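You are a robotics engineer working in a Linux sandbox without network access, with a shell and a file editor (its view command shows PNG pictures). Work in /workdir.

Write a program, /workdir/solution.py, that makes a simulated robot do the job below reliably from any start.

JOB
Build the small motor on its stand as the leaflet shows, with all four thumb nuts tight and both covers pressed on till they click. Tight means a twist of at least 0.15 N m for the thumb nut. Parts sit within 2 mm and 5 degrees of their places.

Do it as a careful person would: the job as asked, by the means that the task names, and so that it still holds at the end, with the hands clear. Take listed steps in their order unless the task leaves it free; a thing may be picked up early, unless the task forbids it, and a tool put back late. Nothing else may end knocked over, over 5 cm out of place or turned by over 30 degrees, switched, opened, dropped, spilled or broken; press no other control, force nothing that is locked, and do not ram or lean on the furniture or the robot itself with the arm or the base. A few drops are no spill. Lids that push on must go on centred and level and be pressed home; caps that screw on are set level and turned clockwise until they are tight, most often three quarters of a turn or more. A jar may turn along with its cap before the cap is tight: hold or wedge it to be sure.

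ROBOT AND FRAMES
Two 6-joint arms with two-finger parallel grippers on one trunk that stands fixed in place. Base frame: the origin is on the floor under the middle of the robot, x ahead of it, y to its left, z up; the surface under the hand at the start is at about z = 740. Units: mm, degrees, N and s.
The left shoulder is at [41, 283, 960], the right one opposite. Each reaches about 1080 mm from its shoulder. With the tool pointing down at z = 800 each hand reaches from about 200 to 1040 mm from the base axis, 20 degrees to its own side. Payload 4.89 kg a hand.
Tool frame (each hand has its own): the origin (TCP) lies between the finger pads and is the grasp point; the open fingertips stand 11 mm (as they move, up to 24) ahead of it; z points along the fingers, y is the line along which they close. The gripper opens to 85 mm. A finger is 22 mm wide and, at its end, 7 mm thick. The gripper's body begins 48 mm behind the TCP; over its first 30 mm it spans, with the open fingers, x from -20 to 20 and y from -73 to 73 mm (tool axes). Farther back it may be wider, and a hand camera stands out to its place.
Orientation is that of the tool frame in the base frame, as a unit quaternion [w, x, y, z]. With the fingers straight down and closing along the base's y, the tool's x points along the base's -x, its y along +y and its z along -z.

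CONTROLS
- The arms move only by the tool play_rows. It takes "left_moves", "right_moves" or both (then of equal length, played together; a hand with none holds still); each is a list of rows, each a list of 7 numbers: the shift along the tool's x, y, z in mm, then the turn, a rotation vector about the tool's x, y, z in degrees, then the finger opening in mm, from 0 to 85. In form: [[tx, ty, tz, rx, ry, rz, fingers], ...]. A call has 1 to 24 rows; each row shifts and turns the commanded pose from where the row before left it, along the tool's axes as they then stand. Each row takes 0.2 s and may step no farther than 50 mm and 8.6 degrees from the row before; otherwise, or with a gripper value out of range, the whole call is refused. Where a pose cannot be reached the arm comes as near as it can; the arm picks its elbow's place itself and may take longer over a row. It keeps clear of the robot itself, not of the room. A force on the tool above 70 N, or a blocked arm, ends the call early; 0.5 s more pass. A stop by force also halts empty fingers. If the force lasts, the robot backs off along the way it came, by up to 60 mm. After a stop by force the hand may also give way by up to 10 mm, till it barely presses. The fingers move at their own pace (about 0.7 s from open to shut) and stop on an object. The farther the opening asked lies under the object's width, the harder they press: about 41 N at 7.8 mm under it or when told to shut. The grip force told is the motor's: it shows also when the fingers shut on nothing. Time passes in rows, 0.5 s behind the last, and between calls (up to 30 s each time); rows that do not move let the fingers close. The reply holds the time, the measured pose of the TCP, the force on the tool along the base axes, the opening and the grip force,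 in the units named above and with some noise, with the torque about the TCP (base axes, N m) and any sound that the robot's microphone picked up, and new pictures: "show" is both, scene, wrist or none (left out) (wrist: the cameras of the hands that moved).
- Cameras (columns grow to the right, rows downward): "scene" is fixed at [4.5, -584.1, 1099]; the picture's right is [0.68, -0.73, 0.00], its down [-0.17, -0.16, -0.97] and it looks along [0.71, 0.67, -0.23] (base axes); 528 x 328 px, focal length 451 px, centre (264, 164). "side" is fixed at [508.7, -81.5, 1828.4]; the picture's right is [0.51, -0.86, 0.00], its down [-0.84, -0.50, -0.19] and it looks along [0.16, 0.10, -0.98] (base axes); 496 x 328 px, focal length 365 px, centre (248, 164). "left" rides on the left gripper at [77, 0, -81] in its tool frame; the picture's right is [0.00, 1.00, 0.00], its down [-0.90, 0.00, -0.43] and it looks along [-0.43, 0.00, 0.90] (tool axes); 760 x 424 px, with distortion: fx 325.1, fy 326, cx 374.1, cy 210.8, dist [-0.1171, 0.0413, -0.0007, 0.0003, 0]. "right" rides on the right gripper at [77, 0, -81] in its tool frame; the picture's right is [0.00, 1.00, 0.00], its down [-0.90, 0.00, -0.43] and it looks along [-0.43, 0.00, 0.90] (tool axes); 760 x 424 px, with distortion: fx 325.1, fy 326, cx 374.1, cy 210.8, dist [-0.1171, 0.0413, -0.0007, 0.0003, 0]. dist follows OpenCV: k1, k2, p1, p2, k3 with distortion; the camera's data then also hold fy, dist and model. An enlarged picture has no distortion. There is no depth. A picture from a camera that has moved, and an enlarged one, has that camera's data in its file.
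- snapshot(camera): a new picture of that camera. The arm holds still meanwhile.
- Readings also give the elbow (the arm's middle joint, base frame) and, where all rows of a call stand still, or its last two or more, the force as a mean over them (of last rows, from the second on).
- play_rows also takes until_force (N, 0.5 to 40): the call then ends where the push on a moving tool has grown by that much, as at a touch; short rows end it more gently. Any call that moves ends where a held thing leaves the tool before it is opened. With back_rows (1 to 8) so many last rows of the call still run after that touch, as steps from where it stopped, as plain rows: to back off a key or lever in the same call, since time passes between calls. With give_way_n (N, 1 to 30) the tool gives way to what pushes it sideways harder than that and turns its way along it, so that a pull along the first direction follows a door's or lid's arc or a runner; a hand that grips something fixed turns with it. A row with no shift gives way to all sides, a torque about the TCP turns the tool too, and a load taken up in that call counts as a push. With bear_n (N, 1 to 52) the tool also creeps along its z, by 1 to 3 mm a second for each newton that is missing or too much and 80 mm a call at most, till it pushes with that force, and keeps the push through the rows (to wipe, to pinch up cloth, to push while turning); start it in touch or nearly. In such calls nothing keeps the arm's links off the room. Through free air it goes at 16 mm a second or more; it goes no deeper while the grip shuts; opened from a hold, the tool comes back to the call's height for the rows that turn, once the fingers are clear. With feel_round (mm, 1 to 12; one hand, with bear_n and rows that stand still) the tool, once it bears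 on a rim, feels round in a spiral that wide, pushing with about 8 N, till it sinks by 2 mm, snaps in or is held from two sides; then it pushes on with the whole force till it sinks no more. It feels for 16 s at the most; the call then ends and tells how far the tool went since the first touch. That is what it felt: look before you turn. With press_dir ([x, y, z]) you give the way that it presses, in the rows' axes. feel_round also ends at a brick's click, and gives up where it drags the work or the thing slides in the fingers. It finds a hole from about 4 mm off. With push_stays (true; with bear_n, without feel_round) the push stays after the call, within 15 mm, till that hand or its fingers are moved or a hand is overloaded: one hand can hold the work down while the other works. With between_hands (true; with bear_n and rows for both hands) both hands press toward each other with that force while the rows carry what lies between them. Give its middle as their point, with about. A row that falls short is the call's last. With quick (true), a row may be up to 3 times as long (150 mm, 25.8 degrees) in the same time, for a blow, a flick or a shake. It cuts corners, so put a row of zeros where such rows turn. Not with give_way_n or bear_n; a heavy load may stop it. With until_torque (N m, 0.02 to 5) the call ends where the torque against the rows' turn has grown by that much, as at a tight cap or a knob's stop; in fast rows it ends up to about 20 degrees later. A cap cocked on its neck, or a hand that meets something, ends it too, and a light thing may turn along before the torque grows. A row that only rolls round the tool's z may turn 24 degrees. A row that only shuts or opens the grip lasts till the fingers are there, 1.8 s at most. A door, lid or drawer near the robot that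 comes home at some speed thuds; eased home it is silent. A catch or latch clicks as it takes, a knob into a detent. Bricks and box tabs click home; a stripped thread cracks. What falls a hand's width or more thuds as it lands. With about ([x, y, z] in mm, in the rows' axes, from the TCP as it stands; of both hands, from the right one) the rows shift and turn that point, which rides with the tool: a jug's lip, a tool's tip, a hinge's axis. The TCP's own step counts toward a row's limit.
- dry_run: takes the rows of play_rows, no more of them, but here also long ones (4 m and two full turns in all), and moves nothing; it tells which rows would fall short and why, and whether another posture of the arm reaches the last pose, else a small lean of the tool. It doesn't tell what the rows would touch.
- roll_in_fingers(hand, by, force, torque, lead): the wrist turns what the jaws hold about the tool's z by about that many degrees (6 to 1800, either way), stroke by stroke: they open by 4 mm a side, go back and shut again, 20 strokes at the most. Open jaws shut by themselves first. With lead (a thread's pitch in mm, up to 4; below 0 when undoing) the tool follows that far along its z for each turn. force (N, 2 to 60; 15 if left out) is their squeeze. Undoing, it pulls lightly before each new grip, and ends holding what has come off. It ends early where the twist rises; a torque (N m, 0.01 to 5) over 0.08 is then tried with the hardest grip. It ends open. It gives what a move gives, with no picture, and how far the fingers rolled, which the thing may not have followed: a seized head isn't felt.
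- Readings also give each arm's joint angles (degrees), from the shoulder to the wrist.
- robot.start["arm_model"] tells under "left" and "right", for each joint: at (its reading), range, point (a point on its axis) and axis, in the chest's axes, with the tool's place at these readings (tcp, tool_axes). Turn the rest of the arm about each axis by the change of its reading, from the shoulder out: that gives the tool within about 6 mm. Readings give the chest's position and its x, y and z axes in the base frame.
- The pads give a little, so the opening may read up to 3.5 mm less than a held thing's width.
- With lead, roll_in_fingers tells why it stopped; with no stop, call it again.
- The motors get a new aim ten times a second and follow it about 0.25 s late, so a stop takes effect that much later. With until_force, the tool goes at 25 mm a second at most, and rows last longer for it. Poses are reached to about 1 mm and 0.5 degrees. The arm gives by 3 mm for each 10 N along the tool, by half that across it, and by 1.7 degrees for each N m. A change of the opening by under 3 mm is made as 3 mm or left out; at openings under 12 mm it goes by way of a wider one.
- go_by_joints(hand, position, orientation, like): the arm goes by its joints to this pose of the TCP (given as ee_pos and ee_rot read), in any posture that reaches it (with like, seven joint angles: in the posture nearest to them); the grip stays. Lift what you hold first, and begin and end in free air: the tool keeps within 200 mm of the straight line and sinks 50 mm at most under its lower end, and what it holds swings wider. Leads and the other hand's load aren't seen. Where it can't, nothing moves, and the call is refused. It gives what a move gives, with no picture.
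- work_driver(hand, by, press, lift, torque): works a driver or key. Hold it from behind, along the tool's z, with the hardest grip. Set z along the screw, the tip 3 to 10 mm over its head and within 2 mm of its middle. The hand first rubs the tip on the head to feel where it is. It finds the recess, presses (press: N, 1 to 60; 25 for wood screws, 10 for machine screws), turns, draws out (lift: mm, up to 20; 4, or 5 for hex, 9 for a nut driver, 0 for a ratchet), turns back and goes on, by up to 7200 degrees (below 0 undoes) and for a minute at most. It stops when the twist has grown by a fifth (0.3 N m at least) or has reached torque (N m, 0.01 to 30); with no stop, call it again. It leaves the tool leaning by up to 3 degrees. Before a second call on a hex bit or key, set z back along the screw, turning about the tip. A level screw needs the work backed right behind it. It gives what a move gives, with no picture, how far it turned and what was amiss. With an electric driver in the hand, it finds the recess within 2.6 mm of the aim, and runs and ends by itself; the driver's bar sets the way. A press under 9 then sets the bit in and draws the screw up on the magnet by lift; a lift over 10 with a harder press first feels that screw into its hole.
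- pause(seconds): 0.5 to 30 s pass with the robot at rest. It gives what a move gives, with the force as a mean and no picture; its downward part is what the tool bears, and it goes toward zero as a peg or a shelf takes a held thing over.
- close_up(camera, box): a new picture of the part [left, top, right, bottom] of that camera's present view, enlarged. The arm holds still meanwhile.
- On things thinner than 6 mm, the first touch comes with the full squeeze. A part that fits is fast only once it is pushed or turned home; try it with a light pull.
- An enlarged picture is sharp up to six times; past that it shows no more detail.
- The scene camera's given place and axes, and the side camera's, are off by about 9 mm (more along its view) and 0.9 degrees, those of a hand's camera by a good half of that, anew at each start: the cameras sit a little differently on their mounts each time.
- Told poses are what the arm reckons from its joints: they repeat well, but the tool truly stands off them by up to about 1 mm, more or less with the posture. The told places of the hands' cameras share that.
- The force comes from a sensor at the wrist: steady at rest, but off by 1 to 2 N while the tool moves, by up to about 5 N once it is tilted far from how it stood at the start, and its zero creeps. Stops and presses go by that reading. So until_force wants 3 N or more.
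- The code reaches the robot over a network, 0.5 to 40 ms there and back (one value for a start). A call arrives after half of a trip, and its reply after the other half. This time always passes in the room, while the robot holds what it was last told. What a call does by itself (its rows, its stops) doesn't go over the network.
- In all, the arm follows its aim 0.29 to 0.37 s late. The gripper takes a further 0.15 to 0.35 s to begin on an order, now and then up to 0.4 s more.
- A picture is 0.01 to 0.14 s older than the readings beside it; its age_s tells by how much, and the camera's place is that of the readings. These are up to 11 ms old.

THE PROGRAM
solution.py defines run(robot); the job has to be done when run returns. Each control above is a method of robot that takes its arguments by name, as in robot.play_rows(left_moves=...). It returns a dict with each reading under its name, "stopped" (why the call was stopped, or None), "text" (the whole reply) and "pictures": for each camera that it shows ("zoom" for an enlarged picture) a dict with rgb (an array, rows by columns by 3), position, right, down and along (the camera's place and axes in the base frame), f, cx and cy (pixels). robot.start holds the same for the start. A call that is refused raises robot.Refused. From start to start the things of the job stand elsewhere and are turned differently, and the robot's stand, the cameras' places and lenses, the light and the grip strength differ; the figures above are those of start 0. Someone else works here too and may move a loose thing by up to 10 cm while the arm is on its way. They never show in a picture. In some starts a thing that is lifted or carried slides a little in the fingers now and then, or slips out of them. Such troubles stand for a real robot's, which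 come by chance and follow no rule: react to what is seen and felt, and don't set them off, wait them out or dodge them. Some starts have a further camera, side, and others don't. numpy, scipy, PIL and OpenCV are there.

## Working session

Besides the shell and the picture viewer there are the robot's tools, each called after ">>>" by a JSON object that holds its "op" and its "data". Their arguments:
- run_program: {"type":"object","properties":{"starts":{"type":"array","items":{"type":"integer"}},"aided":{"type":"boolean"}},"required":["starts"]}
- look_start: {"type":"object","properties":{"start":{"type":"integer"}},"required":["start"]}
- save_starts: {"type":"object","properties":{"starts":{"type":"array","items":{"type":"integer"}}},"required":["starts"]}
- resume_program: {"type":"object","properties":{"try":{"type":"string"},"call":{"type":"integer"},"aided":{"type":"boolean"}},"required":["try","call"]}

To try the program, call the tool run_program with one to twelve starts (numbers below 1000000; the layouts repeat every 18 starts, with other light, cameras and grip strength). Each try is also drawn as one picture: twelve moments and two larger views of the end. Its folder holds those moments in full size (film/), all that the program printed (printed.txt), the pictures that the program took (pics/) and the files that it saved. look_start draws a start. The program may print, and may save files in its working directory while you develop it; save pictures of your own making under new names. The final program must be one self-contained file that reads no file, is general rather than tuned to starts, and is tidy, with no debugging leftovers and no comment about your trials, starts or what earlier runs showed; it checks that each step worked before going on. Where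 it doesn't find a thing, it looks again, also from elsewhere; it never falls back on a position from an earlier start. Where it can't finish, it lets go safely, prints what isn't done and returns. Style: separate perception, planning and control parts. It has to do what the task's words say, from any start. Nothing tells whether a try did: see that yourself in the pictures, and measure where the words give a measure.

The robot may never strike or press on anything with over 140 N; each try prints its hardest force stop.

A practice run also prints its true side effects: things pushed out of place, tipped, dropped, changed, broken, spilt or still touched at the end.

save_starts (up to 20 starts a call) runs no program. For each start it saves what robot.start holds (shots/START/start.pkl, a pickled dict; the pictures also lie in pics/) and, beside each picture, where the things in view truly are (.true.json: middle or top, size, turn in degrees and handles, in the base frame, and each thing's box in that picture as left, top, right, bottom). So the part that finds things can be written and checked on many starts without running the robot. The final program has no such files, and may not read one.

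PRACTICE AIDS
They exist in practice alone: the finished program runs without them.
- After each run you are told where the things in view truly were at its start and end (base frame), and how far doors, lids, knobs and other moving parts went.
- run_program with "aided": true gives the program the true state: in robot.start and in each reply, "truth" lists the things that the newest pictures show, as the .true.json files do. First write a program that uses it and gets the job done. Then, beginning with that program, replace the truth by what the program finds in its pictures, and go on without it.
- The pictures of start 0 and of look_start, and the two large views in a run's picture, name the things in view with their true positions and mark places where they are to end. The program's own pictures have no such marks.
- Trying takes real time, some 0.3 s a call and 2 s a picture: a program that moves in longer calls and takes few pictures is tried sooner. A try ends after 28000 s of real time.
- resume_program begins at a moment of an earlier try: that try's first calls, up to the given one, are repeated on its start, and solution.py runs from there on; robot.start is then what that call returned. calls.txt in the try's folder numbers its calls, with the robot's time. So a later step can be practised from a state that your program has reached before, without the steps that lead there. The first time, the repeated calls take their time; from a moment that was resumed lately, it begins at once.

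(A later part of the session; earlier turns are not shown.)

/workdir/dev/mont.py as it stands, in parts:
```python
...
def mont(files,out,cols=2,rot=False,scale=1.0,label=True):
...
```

```bash
cd /workdir/runs; for s in 0 2 4 5 6 7 8 9 12 14 15 16; do echo "== $s"; grep -E "TROUBLE|STUCK|END|load, wide|leaflet|Traceback" 020_start$s/log.txt | cut -c1-200; done
```

```text
== 0
[29] leaflet 0.99 [ 208.01 -100.    -43.79] -4.51
[63] TROUBLE capacitor it slipped out of the fingers
[67] TROUBLE capacitor no hand can take it
[71] TROUBLE capacitor no hand can take it
[75] TROUBLE capacitor no hand can take it
[79] TROUBLE capacitor no hand can take it
[83] TROUBLE capacitor no hand can take it
[87] TROUBLE capacitor no hand can take it
[89] STUCK capacitor: no hand can take it
[207]  load, wide <[ 0.92 -0.35 -2.71] r[-0.16 -0.34  0.  ]> 0.74 411
[254] TROUBLE rear end shield it isn't where it was
[532] TROUBLE encoder cover it slipped out of the fingers
[574] STUCK the encoder cover isn't to be found
[575] END real 2833.71 cpu 200.25
== 2
[29] leaflet 0.99 [217.94  22.97 -43.98] -1.14
[170] TROUBLE stator it isn't where it was
[189]  load, wide <[-0.38 -0.17 -3.6 ] r[-0.2   0.15  0.  ]> 0.89 188
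[193]  load, wide <[-0.43  0.04 -5.44] r[0.06 0.36 0.  ]> 0.88 204
[445] TROUBLE thumb nut it slipped out of the fingers
[517] STUCK the thumb nut isn't to be found
[584] END real 2797.33 cpu 90.70
== 4
[32] leaflet 1.00 [237.99  52.   -43.52] 15.49
[502]  load, wide <[ 0.46 -0.03 -1.05] r[-0.04  0.18 -0.  ]> 0.72 207
[527] END real 2543.42 cpu 84.57
== 5
[29] leaflet 0.99 [218.45  48.99 -44.23] 6.94
[106]  load, wide <[-0.03  1.08 -1.77] r[-1.64 -0.06  0.93]> 0.78 211
[376]  load, wide <[ 7.51  0.12 -6.6 ] r[ 0.05 -4.78  0.02]> 0.77 141
[544] END real 2593.01 cpu 94.50
== 6
[29] leaflet 0.98 [227.84 100.   -43.39] 3.91
[91]  load, wide <[-0.02 -1.2  -1.3 ] r[ 1.59 -0.02 -0.11]> 0.81 216
[542] END real 2513.74 cpu 81.02
== 7
[29] leaflet 0.99 [206.11 112.02 -44.36] 1.06
[94]  load, wide <[ 0.06 -1.1  -1.15] r[ 1.49 -0.04  0.04]> 0.77 211
[523]  load, wide <[-0.06 -0.01  0.03] r[-0.02  0.25  0.  ]> 0.84 200
[550] END real 2462.89 cpu 90.86
== 8
[29] leaflet 0.99 [221.01  -7.01 -43.91] 7.41
[54]  load, wide <[-0.09  0.08 -0.22] r[-0.08  1.12  0.07]> 0.71 230
[106]  load, wide <[ 0.17 -0.96 -0.67] r[ 1.16 -0.01 -0.  ]> 0.78 222
[142] TROUBLE bearing it isn't where it was
[264] TROUBLE rear end shield it isn't where it was
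[269] TROUBLE rear end shield it isn't where it was
[384]  load, wide <[-5.01 -0.2   2.43] r[-0.01  5.85 -0.02]> 0.61 111
[403]  load, wide <[-8.22  0.17  5.07] r[ 0.02 19.58 -0.04]> 0.50 103
[423] TROUBLE thumb nut it slipped out of the fingers
[486] TROUBLE thumb nut it slipped out of the fingers
[505] TROUBLE thumb nut it slipped out of the fingers
[544]  load, wide <[-4.17  0.16  2.62] r[  0.1  -18.89   0.08]> 0.39 219
[597] STUCK the thumb nut isn't to be found
[659] END real 3159.75 cpu 106.81
== 9
[29] leaflet 0.98 [244.02 -15.98 -43.6 ] -1.56
[114]  load, wide <[ 0.07 -0.95 -0.65] r[ 1.08 -0.05 -0.13]> 0.82 218
[539]  load, wide <[-0.21 -0.    0.06] r[-0.01  0.53  0.  ]> 0.88 210
[564] END real 2678.13 cpu 90.98
== 12
[29] leaflet 0.99 [239.98 -16.01 -44.33] 0.06
[97] TROUBLE terminal box lid it slipped out of the fingers
[146] STUCK the terminal box lid isn't to be found
[360]  load, wide <[ 4.03 -0.09 -1.94] r[ 0.02 -3.64 -0.01]> 0.65 101
[363]  load, wide <[ 4.04 -0.08 -1.95] r[ 0.02 -3.68 -0.01]> 0.61 101
[472] TROUBLE encoder wheel it slipped out of the fingers
[511]  load, wide <[ 0.31 -0.03  1.6 ] r[-0.1  -3.43 -0.05]> 0.81 205
[536] END real 2548.47 cpu 107.57
== 14
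[29] leaflet 1.00 [230.   -0.  -44.1] 0.57
[87]  load, wide <[ 0.16 -0.89 -0.81] r[ 1.43 -0.02  0.01]> 0.79 214
[155] TROUBLE stator it isn't where it was
[378] TROUBLE thumb nut it slipped out of the fingers
[545] END real 2550.65 cpu 90.70
== 15
[29] leaflet 1.00 [ 210.79 -130.97  -43.33] 6.09
[41]  load, wide <[-0.09 -1.09 -2.32] r[1.63 0.03 0.24]> 0.81 166
[89]  load, wide <[0.22 0.02 1.08] r[0.04 0.92 0.12]> 0.74 112
[109]  load, wide <[-0.02 -1.33 -0.59] r[-3.47  0.04 -0.08]> 0.79 215
[540] END real 2479.69 cpu 84.63
== 16
[29] leaflet 0.99 [207.97 -79.99 -43.71] -6.98
[68]  load, wide <[-0.67 -0.05  1.68] r[-0.01  0.38 -0.22]> 0.79 110
[75]  load, wide <[ 0.17 -0.01 -0.39] r[-0.02  0.11 -0.08]> 0.76 113
[83]  load, wide <[ 1.44  0.06 -3.16] r[ 0.05  1.04 -0.33]> 0.88 113
[93]  load, wide <[ 0.14 -0.02 -0.32] r[-0.01  0.08 -0.12]> 0.78 113
[101]  load, wide <[ 0.16 -0.01 -0.38] r[-0.01  0.11 -0.11]> 0.78 113
[125] TROUBLE terminal box lid it slipped out of the fingers
[168] STUCK the terminal box lid isn't to be found
[431]  load, wide <[-2.42  0.01 -1.13] r[ 0.01 -0.54  0.  ]> 0.84 219
[590] END real 2643.02 cpu 112.76
```

```bash
cd /workdir/runs; cat 020_start0/log.txt | cut -c1-330 | head -90; ls 020_start0 | grep -v "^p0" | head -60
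```

```text
[0] stand 0.95 <[754.  106.  784.4] r[0. 0. 0.]>
[8] pads <[-1.13 -0.38 -0.09] r[ 0.3  -0.01  0.17]> 0.99
[13] joint right <[-1.17 -0.39 -0.06] r[0.29 0.02 0.17]> 0.86 <[750.67  99.77 785.68] r[ 0.    0.   -0.05]>
[21] pads <[-2.35 -1.44 -3.44] r[ 0.31 -0.23 -0.22]> 1.00
[26] joint left <[-2.2  -1.54 -3.41] r[ 0.25 -0.31 -0.22]> 0.86 <[750.32 100.21 783.79] r[ 0.    0.   -0.01]>
[29] leaflet 0.99 [ 208.01 -100.    -43.79] -4.51
[31] post <[820.58 289.75 740.  ] r[ 0.    0.   -0.04]> parts ((capacitor [727. 309.] 0.96) (terminal box lid [638. 355.] 0.97) (bearing [568. -40.] 0.80) (bearing [584. 118.] 0.79) (terminal block [700. 269.] 0.91) (thumb nut [ 733. -155.] 0.85) (thumb nut [646. -86.] 0.82) (thumb nut [ 631. -176.] 0.78) (thumb nut [ 645. -133.
[31] CHECKPOINT ready real 125.81 cpu 23.19
[31] plan terminal block left lean 0.00 width 20.00 <[700.46 268.62 778.12] r[ 0.    0.   70.03]> <[678.22  85.91 819.92] r[-0.    0.   -0.01]> 17.55
[33]  on bench <[700.4  269.1  739.39] r[  0.     0.   161.38]> 0.75 234
[36]  on bench <[700.3  269.21 739.39] r[  0.     0.   161.27]> 0.89 231
[38]  shut 20.00 [0.5 0.2 0.7] [-0.14 -0.25  0.29]
[39]  gripped [-0.46  0.06 -0.    0.    0.   -0.39] 0.65 199
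[41]  load [ 0.12 -0.   -0.06  0.    0.23  0.26] 0.74 199
[42]  motor [-0.35  0.09 -0.07  0.    0.    0.02] 0.61 476
[45]  load [ 0.19  0.06 -0.09 -0.02  0.26  0.11] 0.65 198
[46]  motor [-0.5   0.19 -0.07  0.    0.    0.02] 0.97 29
[46] CHECKPOINT over terminal block real 209.79 cpu 25.80
[47]  above [ 0.18 -0.05 15.07] [-0.4 -0.5 -0.5]
[48]    stage 9.30 [ 0.08 -0.05  9.47] [ 0.2 -0.3 -0.2]
[49]    stage 4.50 [ 0.18 -0.05  4.37] [-0.4 -0.1 -0.2]
[50]    stage 1.50 [0.08 0.05 1.17] [-0.2  0.  -0.2]
[53]  motor [-0.26  0.03 -0.01  0.    0.   -0.01] 0.77 589
[54]  seated [-0.2  -0.41  0.93] -0.11 0.84 195
[54] CHECKPOINT done terminal block real 234.69 cpu 26.14
[54] plan capacitor left lean 0.00 width 18.00 <[727.48 309.38 778.39] r[  0.     0.   -89.57]> <[678.22 111.71 820.19] r[ 0.    0.   89.99]> 19.07
[56]  on bench <[727.22 309.58 739.39] r[  0.     0.   -89.77]> 0.84 165
[59]  on bench <[727.26 309.84 739.39] r[  0.     0.   -89.68]> 0.86 159
[61]  shut 18.00 [-0.4  0.1  0.1] [0.38 0.18 0.3 ]
[62]  gripped [ 0.07  0.06 -0.09  0.    0.   -0.38] 0.49 118
[63] TROUBLE capacitor it slipped out of the fingers
[63] CHECKPOINT trouble real 268.25 cpu 27.47
[65] looked [723.11 294.44] missing () near ((terminal box lid [621. 363.] 0.97) (stator [738. 394.] 0.95) (capacitor [663. 336.] 0.74))
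[67] looked [663.42 336.43] missing () near ((terminal box lid [621. 363.] 0.97) (rotor [570. 223.] 0.65) (stator [738. 394.] 0.95) (capacitor [663. 336.] 0.87))
[67] TROUBLE capacitor no hand can take it
[67] CHECKPOINT trouble real 322.56 cpu 44.92
[69] looked [663.94 336.68] missing () near ((terminal box lid [620. 363.] 0.97) (rotor [570. 223.] 0.65) (stator [738. 394.] 0.95) (capacitor [663. 336.] 0.89))
[71] looked [663.24 336.31] missing () near ((terminal box lid [620. 363.] 0.97) (rotor [570. 223.] 0.65) (stator [737. 394.] 0.95) (capacitor [663. 336.] 0.89))
[71] TROUBLE capacitor no hand can take it
[71] CHECKPOINT trouble real 376.32 cpu 62.59
[73] looked [663.46 336.44] missing () near ((terminal box lid [620. 363.] 0.97) (rotor [570. 223.] 0.65) (stator [738. 394.] 0.95) (capacitor [663. 336.] 0.89))
[75] looked [663.17 336.22] missing () near ((terminal box lid [620. 363.] 0.97) (rotor [570. 223.] 0.65) (stator [738. 394.] 0.95) (capacitor [663. 336.] 0.88))
[75] TROUBLE capacitor no hand can take it
[75] CHECKPOINT trouble real 428.14 cpu 79.71
[77] looked [663.3  336.45] missing () near ((terminal box lid [620. 363.] 0.97) (rotor [570. 223.] 0.65) (stator [737. 394.] 0.95) (capacitor [663. 336.] 0.91))
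[79] looked [662.97 336.15] missing () near ((terminal box lid [620. 363.] 0.97) (rotor [570. 223.] 0.65) (stator [738. 395.] 0.95) (capacitor [663. 336.] 0.90))
[79] TROUBLE capacitor no hand can take it
[79] CHECKPOINT trouble real 478.08 cpu 97.22
[81] looked [663.29 336.19] missing () near ((terminal box lid [620. 363.] 0.97) (rotor [570. 223.] 0.65) (stator [737. 394.] 0.95) (capacitor [663. 336.] 0.90))
[83] looked [662.96 336.3 ] missing () near ((terminal box lid [620. 363.] 0.97) (rotor [570. 223.] 0.65) (stator [738. 394.] 0.95) (capacitor [663. 336.] 0.89))
[83] TROUBLE capacitor no hand can take it
[83] CHECKPOINT trouble real 533.99 cpu 114.97
[85] looked [663.3  335.97] missing () near ((terminal box lid [620. 363.] 0.97) (rotor [570. 223.] 0.65) (stator [738. 394.] 0.95) (capacitor [663. 336.] 0.91))
[87] looked [663.28 336.07] missing () near ((terminal box lid [620. 363.] 0.97) (rotor [570. 223.] 0.65) (stator [738. 395.] 0.95) (capacitor [663. 336.] 0.89))
[87] TROUBLE capacitor no hand can take it
[87] CHECKPOINT trouble real 590.67 cpu 132.84
[89] looked [663.11 336.1 ] missing () near ((terminal box lid [620. 363.] 0.97) (rotor [570. 223.] 0.65) (stator [738. 394.] 0.95) (capacitor [663. 336.] 0.91))
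[89] STUCK capacitor: no hand can take it
[89] plan terminal box lid left lean 0.00 width 28.60 <[620.45 363.15 773.82] r[  0.     0.   -43.59]> <[678.22 100.21 822.62] r[ 0.   -0.   89.99]> 11.32
[91]  on bench <[620.1  363.25 739.39] r[  0.     0.   136.34]> 0.92 247
[94]  on bench <[619.73 363.88 739.39] r[  0.     0.   136.47]> 0.84 231
[96]  shut 28.40 [-0.6  0.   1. ] [-0.34 -0.13 -0.06]
[97]  gripped [ 0.09  0.08  0.41  0.    0.   -0.17] 0.61 176
[99]  load [-0.26  0.03  0.11 -0.05 -0.4   0.24] 0.80 175
[100]  motor [-0.37  0.24  0.02  0.    0.   -0.  ] 0.82 745
[103]  load [-0.21  0.04  0.03 -0.01 -0.37  0.25] 0.81 176
[104]  motor [-0.16  0.36 -0.22  0.    0.    0.07] 0.72 556
[104] CHECKPOINT over terminal box lid real 665.64 cpu 136.41
[108]  above [-0.17 -0.01 12.28] [ 0.1  0.8 -0.2]
[109]    stage 7.00 [-0.27 -0.11  7.98] [0.6 0.8 1.2]
[109]    stage 7.50 [-0.27 -0.11  7.98] [0.6 0.8 1.2]
[110]    touch 3.00 [-0.27 -0.11  8.08] [0.7 0.3 0.5]
[113]  motor [-0.2   0.22 -0.11  0.    0.   -0.02] 0.84 746
[114]  seated [ 0.31 -0.65  1.44] -0.38 0.99 271
[116]  shield Fit(values=array([-0.37,  0.41, -0.17,  0.06,  0.03,  0.02]), support=0.8753315649867374, count=754, pose=<<run_path>.Pose object at 0x7f3455871490>)
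[119]    press [-0.6  0.1  1.2] [ 0.   -0.03  0.03] [725.3  100.12 812.53] 0
[120]    press [-1.7  0.8  7. ] [-0.01 -0.05  0.02] [725.7   99.92 811.93] 0
[121]    press [-3.3  0.8 16.3] [0.09 0.36 0.  ] [725.9   99.92 811.53] 0
[122]    press [-2.4  1.1 21.1] [ 0.09  0.19 -0.05] [725.9  100.02 810.83] 1
[123]  pressed to [ 0.87 -0.19 -1.86]
[125]  shield Fit(values=array([-0.37,  0.33, -0.27,  0.06,  0.03, -0.01]), support=0.8821192052980132, count=755, pose=<<run_path>.Pose object at 0x7f34558732f0>)
[126]  motor [-0.31  0.26 -0.3   0.    0.   -0.  ] 0.87 754
[127]  seated [ 0.12  0.1  -0.32] 0.03 0.93 360
[127] CHECKPOINT done terminal box lid real 762.72 cpu 137.39
[127] plan bearing left lean 4.00 width 32.00 <[567.81 -40.36 769.24] r[ 0. -4.  0.]> <[750.01 100.21 816.84] r[-0.   -4.   -0.01]> 20.46
[129]  on bench <[567.18 -40.27 739.39] r[0. 0. 0.]> 0.79 343
[132]  on bench <[566.8  -40.54 739.39] r[0. 0. 0.]> 0.94 343
[134]  shut 31.60 [-0.1  0.1  0.1] [-0.08 -0.45 -0.42]
[135]  gripped [ 0.18 -0.08  0.25  0.    0.    0.  ] 0.89 314
[137]  load [-0.05 -0.01  0.11  0.06  0.14  0.  ] 0.88 322
calls.txt
ck_0031.pkl
ck_0046.pkl
ck_0054.pkl
ck_0063.pkl
ck_0067.pkl
ck_0071.pkl
ck_0075.pkl
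ck_0079.pkl
ck_0083.pkl
ck_0087.pkl
ck_0104.pkl
ck_0127.pkl
ck_0142.pkl
ck_0164.pkl
ck_0185.pkl
ck_0198.pkl
ck_0212.pkl
ck_0226.pkl
ck_0240.pkl
ck_0248.pkl
ck_0254.pkl
ck_0271.pkl
ck_0285.pkl
ck_0300.pkl
ck_0310.pkl
ck_0325.pkl
ck_0339.pkl
ck_0354.pkl
ck_0363.pkl
ck_0377.pkl
ck_0385.pkl
ck_0399.pkl
ck_0413.pkl
ck_0428.pkl
ck_0442.pkl
ck_0457.pkl
ck_0471.pkl
ck_0485.pkl
ck_0493.pkl
ck_0508.pkl
ck_0522.pkl
ck_0532.pkl
film
film.png
log.txt
pics
printed.txt
replies.txt
solution.py
```

```bash
cd /workdir/runs; show(){ awk -v a=$2 -v b=$3 '/^\[/{n=substr($1,2)+0} n>=a&&n<=b' 020_start$1/replies.txt | grep -vE "^\s+(right|left)_(ee_rot|wrist_torque)|picture|^\s+t:" | cut -c1-260; }; echo == 0; show 0 61 63; show 0 530 532; echo == 2; show 2 443 445; echo == 12; show 12 95 97; show 12 470 472
```

```text
== 0
[61] play_rows real=3.2 left_moves=1x[0. 0. 0. 0. 0. 0.]0.0
    left_ee_pos: [726.9, 309.5, 777.6]
    left_ft_force: [-0.4, 0.1, 0.1]
    left_mean force: [-0.34, 0.07, -0.02]
    left_width: 18.0
    left_grasp_force: 41.0
    right_ee_pos: [561.2, -639.6, 996.1]
    right_ft_force: [0.0, 0.0, 0.1]
    right_mean force: [-0.05, 0.11, 0.28]
    right_width: 84.7
    right_grasp_force: 0.1
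    left joints allow a turn about the tool's z of: [80.0, -260.0]
[62] close_up real=1.2 camera=left box=[257, 205, 505, 344]
    2.93 times; it has an f, cx and cy of its own
[63] play_rows real=5.6 left_moves=24x[ -14.54 -123.98 -161.19    0.      0.42 -146.69]0.0
    left_ee_pos: [722.5, 293.9, 938.0]
    left_ft_force: [0.4, 0.1, -0.8]
    left_width: 0.0
    left_grasp_force: 33.5
    right_ee_pos: [561.3, -639.6, 996.0]
    right_ft_force: [0.0, 0.1, 0.0]
    right_width: 84.7
    right_grasp_force: 0.0
    left joints allow a turn about the tool's z of: [100.0, -250.0]
    heard: thud
    stopped in row 8 (left hand): the held thing left the tool; the commanded pose is now the measured one
[530] play_rows real=5.8 left_moves=1x[0. 0. 0. 0. 0. 0.]0.0
    left_ee_pos: [556.6, -229.9, 778.0]
    left_ft_force: [0.5, -0.4, 2.1]
    left_mean force: [0.32, 0.11, 1.65]
    left_width: 46.7
    left_grasp_force: 40.9
    right_ee_pos: [557.4, -638.0, 996.5]
    right_ft_force: [-0.1, 0.5, 0.4]
    right_mean force: [-0.03, 0.45, 0.48]
    right_width: 26.7
    right_grasp_force: 0.1
    left joints allow a turn about the tool's z of: [210.0, -130.0]
[531] close_up real=1.6 camera=left box=[204, 182, 558, 380]
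    2.01 times; it has an f, cx and cy of its own
[532] play_rows real=8.0 left_moves=20x[-189.66  331.09 -161.37    0.      0.      0.01]0.0
    left_ee_pos: [604.6, -147.6, 938.1]
    left_ft_force: [0.0, -0.5, 0.5]
    left_width: 0.0
    left_grasp_force: 14.5
    right_ee_pos: [557.5, -638.0, 996.4]
    right_ft_force: [0.0, 0.4, 0.3]
    right_width: 26.7
    right_grasp_force: 0.1
    left joints allow a turn about the tool's z of: [210.0, -140.0]
    heard: thud
    stopped in row 10 (left hand): the held thing left the tool; the commanded pose is now the measured one
== 2
[443] play_rows real=3.7 left_moves=1x[0. 0. 0. 0. 0. 0.]0.0
    left_ee_pos: [792.7, 32.1, 764.8]
    left_ft_force: [0.3, -1.1, 0.9]
    left_mean force: [0.31, -0.88, 0.84]
    left_width: 21.4
    left_grasp_force: 43.6
    right_ee_pos: [559.7, -639.3, 996.6]
    right_ft_force: [0.7, -0.9, 0.4]
    right_mean force: [0.62, -0.97, 0.39]
    right_width: 19.9
    right_grasp_force: 0.0
    left joints allow a turn about the tool's z of: [250.0, -90.0]
    stops so far: 1, the hardest at 70 N
[444] close_up real=2.0 camera=left box=[270, 235, 475, 349]
    3.56 times; it has an f, cx and cy of its own
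[445] play_rows real=5.8 left_moves=16x[ -26.23   71.99 -160.42   -0.54    0.04   75.14]0.0
    left_ee_pos: [790.8, 46.3, 926.3]
    left_ft_force: [0.0, -1.0, -0.2]
    left_width: 0.0
    left_grasp_force: 34.9
    right_ee_pos: [559.7, -639.4, 996.6]
    right_ft_force: [0.7, -1.0, 0.5]
    right_width: 19.9
    right_grasp_force: 0.0
    left joints allow a turn about the tool's z of: [240.0, -110.0]
    heard: thud
    stops so far: 1, the hardest at 70 N
    stopped in row 8 (left hand): the held thing left the tool; the commanded pose is now the measured one
== 12
[95] play_rows real=5.3 left_moves=1x[0. 0. 0. 0. 0. 0.]0.0
    left_ee_pos: [686.5, 451.7, 773.2]
    left_ft_force: [-0.9, -0.8, 0.8]
    left_mean force: [-0.85, -0.57, 0.78]
    left_width: 28.7
    left_grasp_force: 39.2
    right_ee_pos: [559.3, -639.3, 1000.3]
    right_ft_force: [-0.3, -0.3, 0.2]
    right_mean force: [-0.55, -0.35, 0.12]
    right_width: 85.3
    right_grasp_force: 0.1
    left joints allow a turn about the tool's z of: [150.0, -190.0]
[96] close_up real=1.2 camera=left box=[167, 158, 556, 374]
    1.83 times; it has an f, cx and cy of its own
[97] play_rows real=8.1 left_moves=18x[-219.93 -107.49 -160.73    0.      0.     84.13]0.0
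    left_ee_pos: [729.8, 336.3, 933.2]
    left_ft_force: [0.2, -0.1, 0.5]
    left_width: 0.0
    left_grasp_force: 28.3
    right_ee_pos: [559.3, -639.2, 1000.4]
    right_ft_force: [-0.6, -0.1, 0.3]
    right_width: 85.3
    right_grasp_force: 0.0
    left joints allow a turn about the tool's z of: [120.0, -220.0]
    heard: thud
    stopped in row 12 (left hand): the held thing left the tool; the commanded pose is now the measured one
[470] play_rows real=4.0 left_moves=1x[0. 0. 0. 0. 0. 0.]0.0
    left_ee_pos: [937.6, 71.0, 769.5]
    left_ft_force: [0.7, -0.3, 1.2]
    left_mean force: [0.67, -0.22, 0.95]
    left_width: 17.1
    left_grasp_force: 38.4
    right_ee_pos: [558.4, -639.2, 997.8]
    right_ft_force: [-0.6, -0.3, 0.3]
    right_mean force: [-0.59, -0.29, 0.27]
    right_width: 85.3
    right_grasp_force: 0.0
    left joints allow a turn about the tool's z of: [190.0, -160.0]
[471] close_up real=1.4 camera=left box=[252, 185, 476, 310]
    3.30 times; it has an f, cx and cy of its own
[472] play_rows real=5.5 left_moves=13x[  47.26  128.15 -176.95   -0.01    0.     -0.06]0.0
    left_ee_pos: [922.8, 93.9, 929.8]
    left_ft_force: [0.0, -0.3, 0.5]
    left_width: 0.0
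    left_grasp_force: 31.7
    right_ee_pos: [558.3, -639.3, 997.9]
    right_ft_force: [-1.0, -0.7, 0.3]
    right_width: 85.3
    right_grasp_force: 0.1
    left joints allow a turn about the tool's z of: [180.0, -160.0]
    heard: thud
    stopped in row 8 (left hand): the held thing left the tool; the commanded pose is now the measured one
```

```bash
cd /workdir/runs; for s in 0 2 8 12 14 16; do echo "== $s"; grep -B7 "slipped" 020_start$s/log.txt | cut -c1-200; done
```

```text
== 0
[54]  seated [-0.2  -0.41  0.93] -0.11 0.84 195
[54] CHECKPOINT done terminal block real 234.69 cpu 26.14
[54] plan capacitor left lean 0.00 width 18.00 <[727.48 309.38 778.39] r[  0.     0.   -89.57]> <[678.22 111.71 820.19] r[ 0.    0.   89.99]> 19.07
[56]  on bench <[727.22 309.58 739.39] r[  0.     0.   -89.77]> 0.84 165
[59]  on bench <[727.26 309.84 739.39] r[  0.     0.   -89.68]> 0.86 159
[61]  shut 18.00 [-0.4  0.1  0.1] [0.38 0.18 0.3 ]
[62]  gripped [ 0.07  0.06 -0.09  0.    0.   -0.38] 0.49 118
[63] TROUBLE capacitor it slipped out of the fingers
--
[522]  seated [ 0.21 -0.44 -0.55] 0.00 0.90 246
[522] CHECKPOINT done encoder wheel real 2592.70 cpu 196.66
[522] plan encoder cover left lean 0.00 width 46.90 <[ 558.73 -229.51  778.63] r[0. 0. 0.]> <[750.32 100.21 896.52] r[ 0.    0.   -0.01]> 7.45
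[525]  on bench <[ 558.09 -228.8   739.39] r[0. 0. 0.]> 0.79 316
[528]  on bench <[ 557.71 -228.86  739.39] r[0. 0. 0.]> 0.74 316
[530]  shut 46.70 [ 0.5 -0.4  2.1] [-0.24 -0.52  0.73]
[531]  gripped [-0.16  0.04  0.16  0.    0.    0.  ] 0.73 209
[532] TROUBLE encoder cover it slipped out of the fingers
== 2
[436]  seated [-0.32  0.08  5.09] 0.00 0.79 219
[436] CHECKPOINT done thumb nut real 2039.57 cpu 71.10
[436] plan thumb nut left lean 0.00 width 21.40 <[794.07  33.09 766.26] r[ 0.  0. 60.]> <[785.61 114.13 898.24] r[  0.     0.   -15.14]> 9.95
[438]  on bench <[793.55  33.05 739.58] r[ 0.  0. 60.]> 0.86 220
[441]  on bench <[793.33  32.79 739.58] r[ 0.  0. 60.]> 0.89 220
[443]  shut 21.40 [ 0.3 -1.1  0.9] [ 0.03 -1.09 -0.76]
[444]  gripped [0.18 0.01 0.01 0.   0.   0.  ] 0.90 212
[445] TROUBLE thumb nut it slipped out of the fingers
== 8
[413]  seated [-0.18 -0.13 -0.08] 0.00 0.87 127
[413] CHECKPOINT done spacer sleeve real 1881.36 cpu 69.95
[413] plan thumb nut left lean 0.00 width 21.40 <[ 778.53 -115.45  766.26] r[0. 0. 0.]> <[885.79 135.99 898.18] r[ 0.    0.   14.91]> 9.31
[416]  on bench <[ 778.43 -115.59  739.51] r[0. 0. 0.]> 0.91 219
[419]  on bench <[ 778.3  -115.5   739.51] r[0. 0. 0.]> 0.87 219
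[421]  shut 22.00 [-1.4  0.5  0.8] [ 0.37 -0.44 -0.2 ]
[422]  gripped [-0.27 -0.04 -0.23  0.    0.    0.  ] 0.92 219
[423] TROUBLE thumb nut it slipped out of the fingers
--
[477]  seated [-0.31 -0.35  5.07] 0.00 0.68 219
[477] CHECKPOINT done thumb nut real 2169.14 cpu 82.75
[477] plan thumb nut right lean 14.00 width 21.40 <[ 860.36 -171.18  768.2 ] r[  0. -14.   0.]> <[884.39  65.64 900.12] r[  1.82 -13.92  14.84]> 17.22
[479]  on bench <[ 862.52 -171.16  738.2 ] r[0. 0. 0.]> 0.70 220
[482]  on bench <[ 864.14 -171.64  738.2 ] r[0. 0. 0.]> 0.45 220
[484]  shut 21.60 [-0.3  0.3  2.5] [0.24 0.86 0.99]
[485]  gripped [ 0.26  0.12 -0.48  0.    0.    0.  ] 0.60 220
[486] TROUBLE thumb nut it slipped out of the fingers
--
[494] looked [830.74 -98.96] missing (thumb nut) near ((encoder wheel [ 784. -214.] 0.92))
[496] looked [820.74 241.04] missing (thumb nut) near ()
[496] plan thumb nut right lean 36.00 width 21.40 <[988.12  27.06 768.1 ] r[ 14.13 -34.11  43.48]> <[876.28  66.   900.01] r[ -0.03 -36.    -0.09]> 28.46
[498]  on bench <[995.77  34.68 738.2 ] r[ 0.  0. 45.]> 0.49 220
[501]  on bench <[997.01  36.61 738.2 ] r[ 0.  0. 45.]> 0.42 220
[503]  shut 21.20 [-2.9 -0.9  4.3] [-0.49 -0.04  1.36]
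[504]  gripped [-0.71  0.13 -0.05  0.    0.    0.  ] 0.44 219
[505] TROUBLE thumb nut it slipped out of the fingers
== 12
[88]  seated [-0.13  0.12  0.72] -0.02 0.95 126
[88] CHECKPOINT done capacitor real 341.55 cpu 23.99
[88] plan terminal box lid left lean 0.00 width 28.60 <[687.96 452.93 773.82] r[ 0.    0.   -4.94]> <[777.98 200.44 823.15] r[  0.     0.   -89.94]> 10.40
[90]  on bench <[687.04 452.91 739.93] r[  0.     0.   174.96]> 0.98 247
[93]  on bench <[686.39 452.98 739.93] r[  0.    0.  174.6]> 0.71 221
[95]  shut 28.70 [-0.9 -0.8  0.8] [-0.2  -0.13 -0.08]
[96]  gripped [0.06 0.09 0.57 0.   0.   0.41] 0.77 173
[97] TROUBLE terminal box lid it slipped out of the fingers
--
[463] CHECKPOINT nuts down real 2141.08 cpu 96.29
[463] CHECKPOINT done thumb nut real 2141.08 cpu 96.29
[463] plan encoder wheel left lean 14.00 width 18.00 <[938.86  72.33 770.33] r[  0. -14.   0.]> <[848.7  200.51 899.16] r[  0.01 -14.     0.06]> 19.17
[465]  on bench <[938.89  71.84 739.93] r[0. 0. 0.]> 0.85 263
[468]  on bench <[938.88  72.08 739.93] r[0. 0. 0.]> 0.90 248
[470]  shut 17.10 [ 0.7 -0.3  1.2] [-0.31 -0.04 -0.34]
[471]  gripped [ 0.44  0.02 -0.08  0.    0.    0.  ] 0.85 176
[472] TROUBLE encoder wheel it slipped out of the fingers
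== 14
[369]  seated [ 0.06  0.28 -0.05] 0.00 0.86 126
[369] CHECKPOINT done spacer sleeve real 1706.42 cpu 65.64
[369] plan thumb nut left lean 0.00 width 21.40 <[621.74 285.81 766.26] r[0. 0. 0.]> <[784.74 185.65 898.36] r[ 0.    0.   15.07]> 7.94
[371]  on bench <[621.57 285.23 739.7 ] r[0. 0. 0.]> 0.88 220
[374]  on bench <[621.56 285.44 739.7 ] r[0. 0. 0.]> 0.88 219
[376]  shut 21.10 [0.8 1.2 0.6] [-0.37 -0.01  1.15]
[377]  gripped [-0.06 -0.06 -0.12  0.    0.    0.  ] 0.85 198
[378] TROUBLE thumb nut it slipped out of the fingers
== 16
[116]  seated [0.1  0.18 1.31] -0.06 0.90 126
[116] CHECKPOINT done capacitor real 416.84 cpu 28.17
[116] plan terminal box lid left lean 0.00 width 59.20 <[646.15 215.58 769.21] r[ 0.    0.   28.18]> <[778.75  48.9  817.91] r[0.   0.   0.02]> 9.29
[118]  on bench <[645.96 215.31 739.31] r[  0.     0.   118.19]> 0.96 306
[121]  on bench <[645.52 215.09 739.31] r[  0.     0.   118.24]> 0.93 311
[123]  shut 59.50 [-0.4 -0.2  0.2] [-0.02 -0.47  0.09]
[124]  gripped [-0.35  0.02  0.59  0.    0.   -0.15] 0.87 213
[125] TROUBLE terminal box lid it slipped out of the fingers
```

```bash
cd /workdir; cat dev/pm.py; cat dev/lib.py; grep -A12 "slipped" runs/020_start0/log.txt | tail -14 | cut -c1-250; grep -A6 "slipped" runs/020_start12/log.txt | cut -c1-250;  grep -A6 "slipped" runs/020_start16/log.txt | cut -c1-250
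```

```text
"""pm.py RUN calls... [-c cols] [-s scale] : montage of the program's pictures by call number (turned upright)"""
import argparse,glob
from mont import mont
a=argparse.ArgumentParser(); a.add_argument('run'); a.add_argument('ids',nargs='+'); a.add_argument('-c',type=int,default=3); a.add_argument('-s',type=float,default=.6); a.add_argument('-o',default='m')
a=a.parse_args(); d=sorted(glob.glob(f'/workdir/runs/{a.run}*'))[0]; fs=[]
for i in a.ids:
    lo,hi=(map(int,i.split('-')) if '-' in i else (int(i),int(i)))
    for k in range(lo,hi+1): fs+=glob.glob(f'{d}/p{k:04d}.png')
mont(fs,f'/workdir/v/{a.o}.png',min(a.c,len(fs)),True,a.s)
import glob,pickle,sys,os,json
sys.path.insert(0,'/workdir/dev')
from mont import mont
for f in sorted(glob.glob('/workdir/dev/src/*.py')): exec(compile(open(f).read(),f,'exec'))
np.set_printoptions(precision=2,suppress=True,linewidth=170)
def note(*a): pass
def checkpoint(*a): pass
def rundir(r): return sorted(glob.glob(f'/workdir/runs/{r}*'))[0]
def pic(r,n):
    d=pickle.load(open(f'{rundir(r)}/p{n:04d}.cam','rb')); d['rgb']=cv2.imread(f'{rundir(r)}/p{n:04d}.png')[...,::-1].copy(); return d
def loadpic(path):
    d=json.load(open(path[:-4]+'.json')); d={k:(np.array(v) if isinstance(v,list) else v) for k,v in d.items()}
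    d['rgb']=cv2.imread(path)[...,::-1].copy(); return d
def draw(view,items,crop=None,zoom=1,gain=1):
    im=np.clip(view.rgb[...,::-1]*float(gain),0,255).astype('u1')
    im=cv2.resize(im,None,fx=zoom,fy=zoom,interpolation=cv2.INTER_CUBIC); allp=[]
    for shape,pose in items:
        P,N=edges_in_view(view,shape,pose); px=(view.project(pose.apply(P))+.5)*zoom-.5; allp.append(px)
        for u in px: cv2.circle(im,(int(u[0]*16),int(u[1]*16)),12,(255,0,255),-1,cv2.LINE_AA,4)
    if crop and len(np.vstack(allp)):
        a=np.vstack(allp); lo=np.maximum(a.min(0)-crop,0).astype(int); hi=(a.max(0)+crop).astype(int); im=im[lo[1]:hi[1],lo[0]:hi[0]]
    return im
def heat(views,poses,fn,A,B,blur=0.12,occl=None):
    """score of edges fn(a,b) over a grid; returns array"""
    H=np.zeros((len(B),len(A)))
    for v,pose in zip(views,poses):
        sg=max(blur*v.scale(pose.p),1.0); im=v.tones(sg)
        for j,b in enumerate(B):
            S=np.stack([fn(a,b) for a in A])
            px=v.project(pose.apply(S[...,:3])); t=unit(v.project(pose.apply(S[...,:3]+.1*S[...,3:]))-px); n=t[...,::-1]*(1,-1)
            g=np.linalg.norm(read_pixels(im,px+n*sg*.7)-read_pixels(im,px-n*sg*.7),axis=-1)*v.shows(px)
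            H[j]+=(g/(g+.4)).sum(1)/np.maximum(v.shows(px).sum(1),1)
    return H/len(views)
def peaks(H,A,B,n=12):
    m=(H==ndimage.maximum_filter(H,5)); j,i=np.nonzero(m); o=np.argsort(-H[j,i])[:n]
    return ' '.join(f'({A[i[k]]:.2f},{B[j[k]]:.2f}):{H[j[k],i[k]]:.2f}' for k in o)
_a=np.radians(np.arange(0,360,4.))
def circ(r,z): return np.column_stack([r*np.cos(_a),r*np.sin(_a),z+0*_a,-np.sin(_a),np.cos(_a),0*_a])
def sq(h,z,c=10,hy=None):
    t=np.linspace(-1,1,24); o=[]; hy=hy or h
    for s in(-1,1):
        o.append(np.column_stack([t*(h-c),0*t+s*hy,0*t+z,0*t+1,0*t,0*t])); o.append(np.column_stack([0*t+s*h,t*(hy-c),0*t+z,0*t,0*t+1,0*t]))
    return np.vstack(o)
PAL=np.array([(60,110,60),(0,0,0),(200,200,200),(0,200,255),(0,0,255),(255,60,0),(0,255,0),(120,60,120)],'u1')
def hand_screen(v,w): return (Shape([],hand_solids(w)[:8]),v.told@CAMERA_MOUNT.inverse())
import re
def mounts(r):
    o={}
    for l in open(f'{rundir(r)}/log.txt'):
        m=re.search(r'joint (\w+) <\[(.*?)\] r\[(.*?)\]> \S+ <\[(.*?)\] r\[(.*?)\]>',l)
        if m:
            v=[np.array(g.split(),float) for g in m.groups()[1:]]; o[m[1]]=(Pose(v[0],turn(*v[1])),Pose(v[2],turn(*v[3])))
    return o
def vw(r,n,mount,w=85):
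    v=View(pic(r,n),mount); v.tool=v.told@CAMERA_MOUNT.inverse(); v.screens=[(Shape([],hand_solids(w)[:8]),v.tool)]; return v
--
[532] TROUBLE encoder cover it slipped out of the fingers
[532] CHECKPOINT trouble real 2645.30 cpu 197.47
[535] looked [ 605.93 -147.33] missing (encoder cover) near ()
[537] looked [530.32 -49.79] missing (encoder cover) near ()
[539] looked [730.32 -99.79] missing (encoder cover) near ()
[541] looked [720.32 -39.79] missing (encoder cover) near ()
[543] looked [ 530.32 -339.79] missing (encoder cover) near ()
[545] looked [ 530.32 -339.79] missing (encoder cover) near ()
[547] looked [ 720.32 -319.79] missing (encoder cover) near ()
[549] looked [530.32 -49.79] missing (encoder cover) near ()
[551] looked [730.32 -99.79] missing (encoder cover) near ()
[553] looked [720.32 -39.79] missing (encoder cover) near ()
[555] looked [ 880.32 -419.79] missing (encoder cover) near ()
[97] TROUBLE terminal box lid it slipped out of the fingers
[97] CHECKPOINT trouble real 377.32 cpu 25.11
[99] looked [729.58 337.08] missing (terminal box lid) near ((bearing [769. 323.] 0.73) (rotor [856. 339.] 0.69))
[101] looked [820.08 340.51] missing (terminal box lid) near ((bearing [769. 323.] 0.83) (rotor [856. 339.] 0.69) (encoder cover [886. 339.] 0.47))
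[103] looked [630.08 350.51] missing (terminal box lid) near ((bearing [769. 323.] 0.83))
[105] looked [830.08 400.51] missing (terminal box lid) near ((bearing [769. 322.] 0.89) (rotor [856. 339.] 0.69))
[107] looked [750.08 200.51] missing (terminal box lid) near ((spacer sleeve [839. 110.] 0.88) (thumb nut [780.  83.] 0.90) (spacer sleeve [670. 100.] 0.87) (bearing [769. 322.] 0.89) (spacer sleeve [654. 133.] 0.85))
--
[472] TROUBLE encoder wheel it slipped out of the fingers
[472] CHECKPOINT trouble real 2173.61 cpu 97.34
[474] looked [922.49  94.85] missing () near ((encoder wheel [939.  68.] 0.88))
[474] plan encoder wheel left lean 14.00 width 18.00 <[937.51  68.28 770.33] r[  0. -14.   0.]> <[848.7  200.51 899.16] r[  0.01 -14.     0.06]> 19.15
[476]  on bench <[938.32  68.58 739.93] r[0. 0. 0.]> 0.85 263
[479]  on bench <[938.06  68.75 739.93] r[0. 0. 0.]> 0.90 248
[481]  shut 17.70 [0.2 0.5 0.4] [-0.08  0.62  0.49]
[125] TROUBLE terminal box lid it slipped out of the fingers
[125] CHECKPOINT trouble real 460.40 cpu 29.58
[127] looked [769.77  58.34] missing (terminal box lid) near ((stator [628.  80.] 0.63))
[129] looked [750.85  48.93] missing (terminal box lid) near ((stator [628.  80.] 0.63))
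[131] looked [820.85 188.93] missing (terminal box lid) near ((bearing [716. 214.] 0.91) (spacer sleeve [899. 134.] 0.92) (rotor [851. 310.] 0.75))
[133] looked [820.85 -91.07] missing (terminal box lid) near ((rear end shield [ 823. -235.] 0.88) (spacer sleeve [ 906. -168.] 0.90) (spacer sleeve [854. -92.] 0.89) (thumb nut [ 775. -154.] 0.87) (thumb nut [ 740. -216.] 0.86))
[135] looked [630.85 198.93] missing (terminal box lid) near ((bearing [714. 214.] 0.91) (stator [628.  80.] 0.76))
```

```bash
cd /workdir; python - <<'E'
import sys; sys.path.insert(0,'dev')
from mont import mont
f=lambda s,n:f'/workdir/runs/020_start{s}/p{n:04d}.png'
mont([f(0,65),f(0,535),f(0,537),f(12,99),f(12,101),f(16,127)],'v/m.png',2,True,1.0)
E
grep -A8 "slipped" runs/020_start2/log.txt | cut -c1-200; grep -A5 "slipped" runs/020_start8/log.txt | cut -c1-200; sed -n '/^\[505\]/,$p' runs/020_start8/log.txt | head -50 | cut -c1-200
```

```text
[445] TROUBLE thumb nut it slipped out of the fingers
[445] CHECKPOINT trouble real 2074.57 cpu 72.76
[447] looked [791.36  46.12] missing (thumb nut) near ((thumb nut [867. 124.] 0.80))
[449] looked [720.7    9.21] missing (thumb nut) near ((encoder wheel [573.  36.] 0.94))
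[452] looked [730.7  -50.79] missing (thumb nut) near ()
[454] looked [650.7  149.21] missing (thumb nut) near ((encoder wheel [572.  36.] 0.94))
[456] looked [ 880.7  -130.79] missing (thumb nut) near ()
[456] plan thumb nut left lean 0.00 width 21.40 <[866.75 123.   766.26] r[ 0.  0. 45.]> <[785.61 114.13 898.24] r[  0.     0.   -15.14]> 10.16
[459]  on bench <[867.41 124.44 739.58] r[ 0.  0. 45.]> 0.87 219
[423] TROUBLE thumb nut it slipped out of the fingers
[423] CHECKPOINT trouble real 1931.10 cpu 72.84
[426] looked [803.47 -59.34] missing () near ((thumb nut [ 862. -171.] 0.85) (thumb nut [753. -59.] 0.85))
[426] plan thumb nut left lean 0.00 width 21.40 <[753.42 -59.07 766.26] r[0. 0. 0.]> <[885.79 135.99 898.18] r[ 0.    0.   14.91]> 8.78
[429]  on bench <[753.65 -59.93 739.51] r[0. 0. 0.]> 0.89 219
[432]  on bench <[753.05 -59.68 739.51] r[0. 0. 0.]> 0.88 219
--
[486] TROUBLE thumb nut it slipped out of the fingers
[486] CHECKPOINT trouble real 2209.43 cpu 84.41
[488] looked [883.88  65.99] missing (thumb nut) near ((thumb nut [995.  34.] 0.82))
[490] looked [820.74 -38.96] missing (thumb nut) near ()
[492] looked [750.74 101.04] missing (thumb nut) near ()
[494] looked [830.74 -98.96] missing (thumb nut) near ((encoder wheel [ 784. -214.] 0.92))
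--
[505] TROUBLE thumb nut it slipped out of the fingers
[505] CHECKPOINT trouble real 2284.15 cpu 87.93
[508] looked [989.91  29.46] missing (thumb nut) near ((thumb nut [1001.   36.] 0.79))
[510] looked [820.74 -38.96] missing (thumb nut) near ()
[512] looked [830.74 -98.96] missing (thumb nut) near ((encoder wheel [ 783. -214.] 0.92))
[514] looked [ 980.74 -178.96] missing (thumb nut) near ()
[505] TROUBLE thumb nut it slipped out of the fingers
[505] CHECKPOINT trouble real 2284.15 cpu 87.93
[508] looked [989.91  29.46] missing (thumb nut) near ((thumb nut [1001.   36.] 0.79))
[510] looked [820.74 -38.96] missing (thumb nut) near ()
[512] looked [830.74 -98.96] missing (thumb nut) near ((encoder wheel [ 783. -214.] 0.92))
[514] looked [ 980.74 -178.96] missing (thumb nut) near ()
[516] looked [750.74 101.04] missing (thumb nut) near ()
[516] plan thumb nut right lean 36.00 width 21.40 <[992.36  32.49 768.1 ] r[  9.42 -35.16  29.  ]> <[876.28  66.   900.01] r[ -0.03 -36.    -0.09]> 29.82
[518]  on bench <[1002.19   36.8   738.2 ] r[ 0.  0. 30.]> 0.55 220
[521]  on bench <[1004.39   38.82  738.2 ] r[ 0.  0. 30.]> 0.42 220
[523]  shut 22.00 [-1.9  0.6  2. ] [-0.11 -0.12  1.43]
[524]  gripped [-1.22  0.04 -0.47  0.    0.    0.  ] 0.58 220
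[526]  load [-0.03  0.08 -0.19 -0.   -0.28  0.  ] 0.60 220
[527]  motor [ 0.4   0.03  0.46  0.    0.   -0.12] 0.31 457
[529]  load [-0.02  0.04 -0.18 -0.   -0.3   0.  ] 0.59 220
[530]  motor [ 1.61  0.57  0.58  0.    0.   -0.14] 0.43 511
[530] CHECKPOINT over thumb nut real 2399.40 cpu 92.58
[537]  above [-0.73  0.7  15.42] [-1.5  0.   1. ]
[538]    touch 4.00 [-0.33  0.2  13.12] [-2.  -0.1  1.9]
[539]    stage 9.50 [-0.43  0.2  13.02] [-2.4 -0.5  7.8]
[540]    stage 7.40 [-0.53  0.2  12.92] [-2.4 -1.2 15.1]
[541]    touch 8.00 [-2.43  0.7  -8.08] [-4.2 -0.7  1.4]
[544]  load [ 0.07 -0.11  0.01 -0.01  0.01  0.  ] 0.23 220
[544]  load, wide <[-4.17  0.16  2.62] r[  0.1  -18.89   0.08]> 0.39 219
[545]  motor [1.67 0.15 0.73 0.   0.   0.17] 0.42 516
[545] CHECKPOINT over thumb nut real 2504.73 cpu 93.55
[552]  above [-0.43 -0.06 15.06] [-0.2  0.1  0.2]
[553]    touch 4.00 [-1.13  0.04 12.16] [-0.7 -0.4  0.4]
[554]    stage 9.50 [-0.83  0.24 12.46] [-3.9 -1.   5. ]
[555]    stage 7.40 [-1.43  0.24 11.26] [-6.2 -1.3 11.7]
[556]    touch 8.00 [-1.63  0.04  4.16] [-4.2 -0.8  0.9]
[559]  motor [0.99 0.15 1.2  0.   0.   0.21] 0.39 523
[560]  seated [-0.03  0.23  6.04] 0.00 0.40 219
[560] CHECKPOINT done thumb nut real 2596.09 cpu 94.33
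[562] looked [820.74 -38.96] missing (thumb nut) near ()
[564] looked [750.74 101.04] missing (thumb nut) near ()
[566] looked [830.74 -98.96] missing (thumb nut) near ((encoder wheel [ 784. -214.] 0.92))
[568] looked [820.74 241.04] missing (thumb nut) near ()
[571] looked [830.74 301.04] missing (thumb nut) near ()
[574] looked [ 980.74 -178.96] missing (thumb nut) near ()
[576] looked [630.74 -48.96] missing (thumb nut) near ((encoder cover [ 682. -164.] 0.81))
[578] looked [630.74 251.04] missing (thumb nut) near ()
[581] looked [980.74 381.04] missing (thumb nut) near ()
[584] looked [ 820.74 -318.96] missing (thumb nut) near ((encoder wheel [ 784. -213.] 0.92))
[587] looked [820.74 521.04] missing (thumb nut) near ()
[590] looked [ 630.74 -338.96] missing (thumb nut) near ()
[592] looked [ 980.74 -418.96] missing (thumb nut) near ()
[595] looked [630.74 541.04] missing (thumb nut) near ()
[597] looked [980.74 621.04] missing (thumb nut) near ()
[597] STUCK the thumb nut isn't to be found
```

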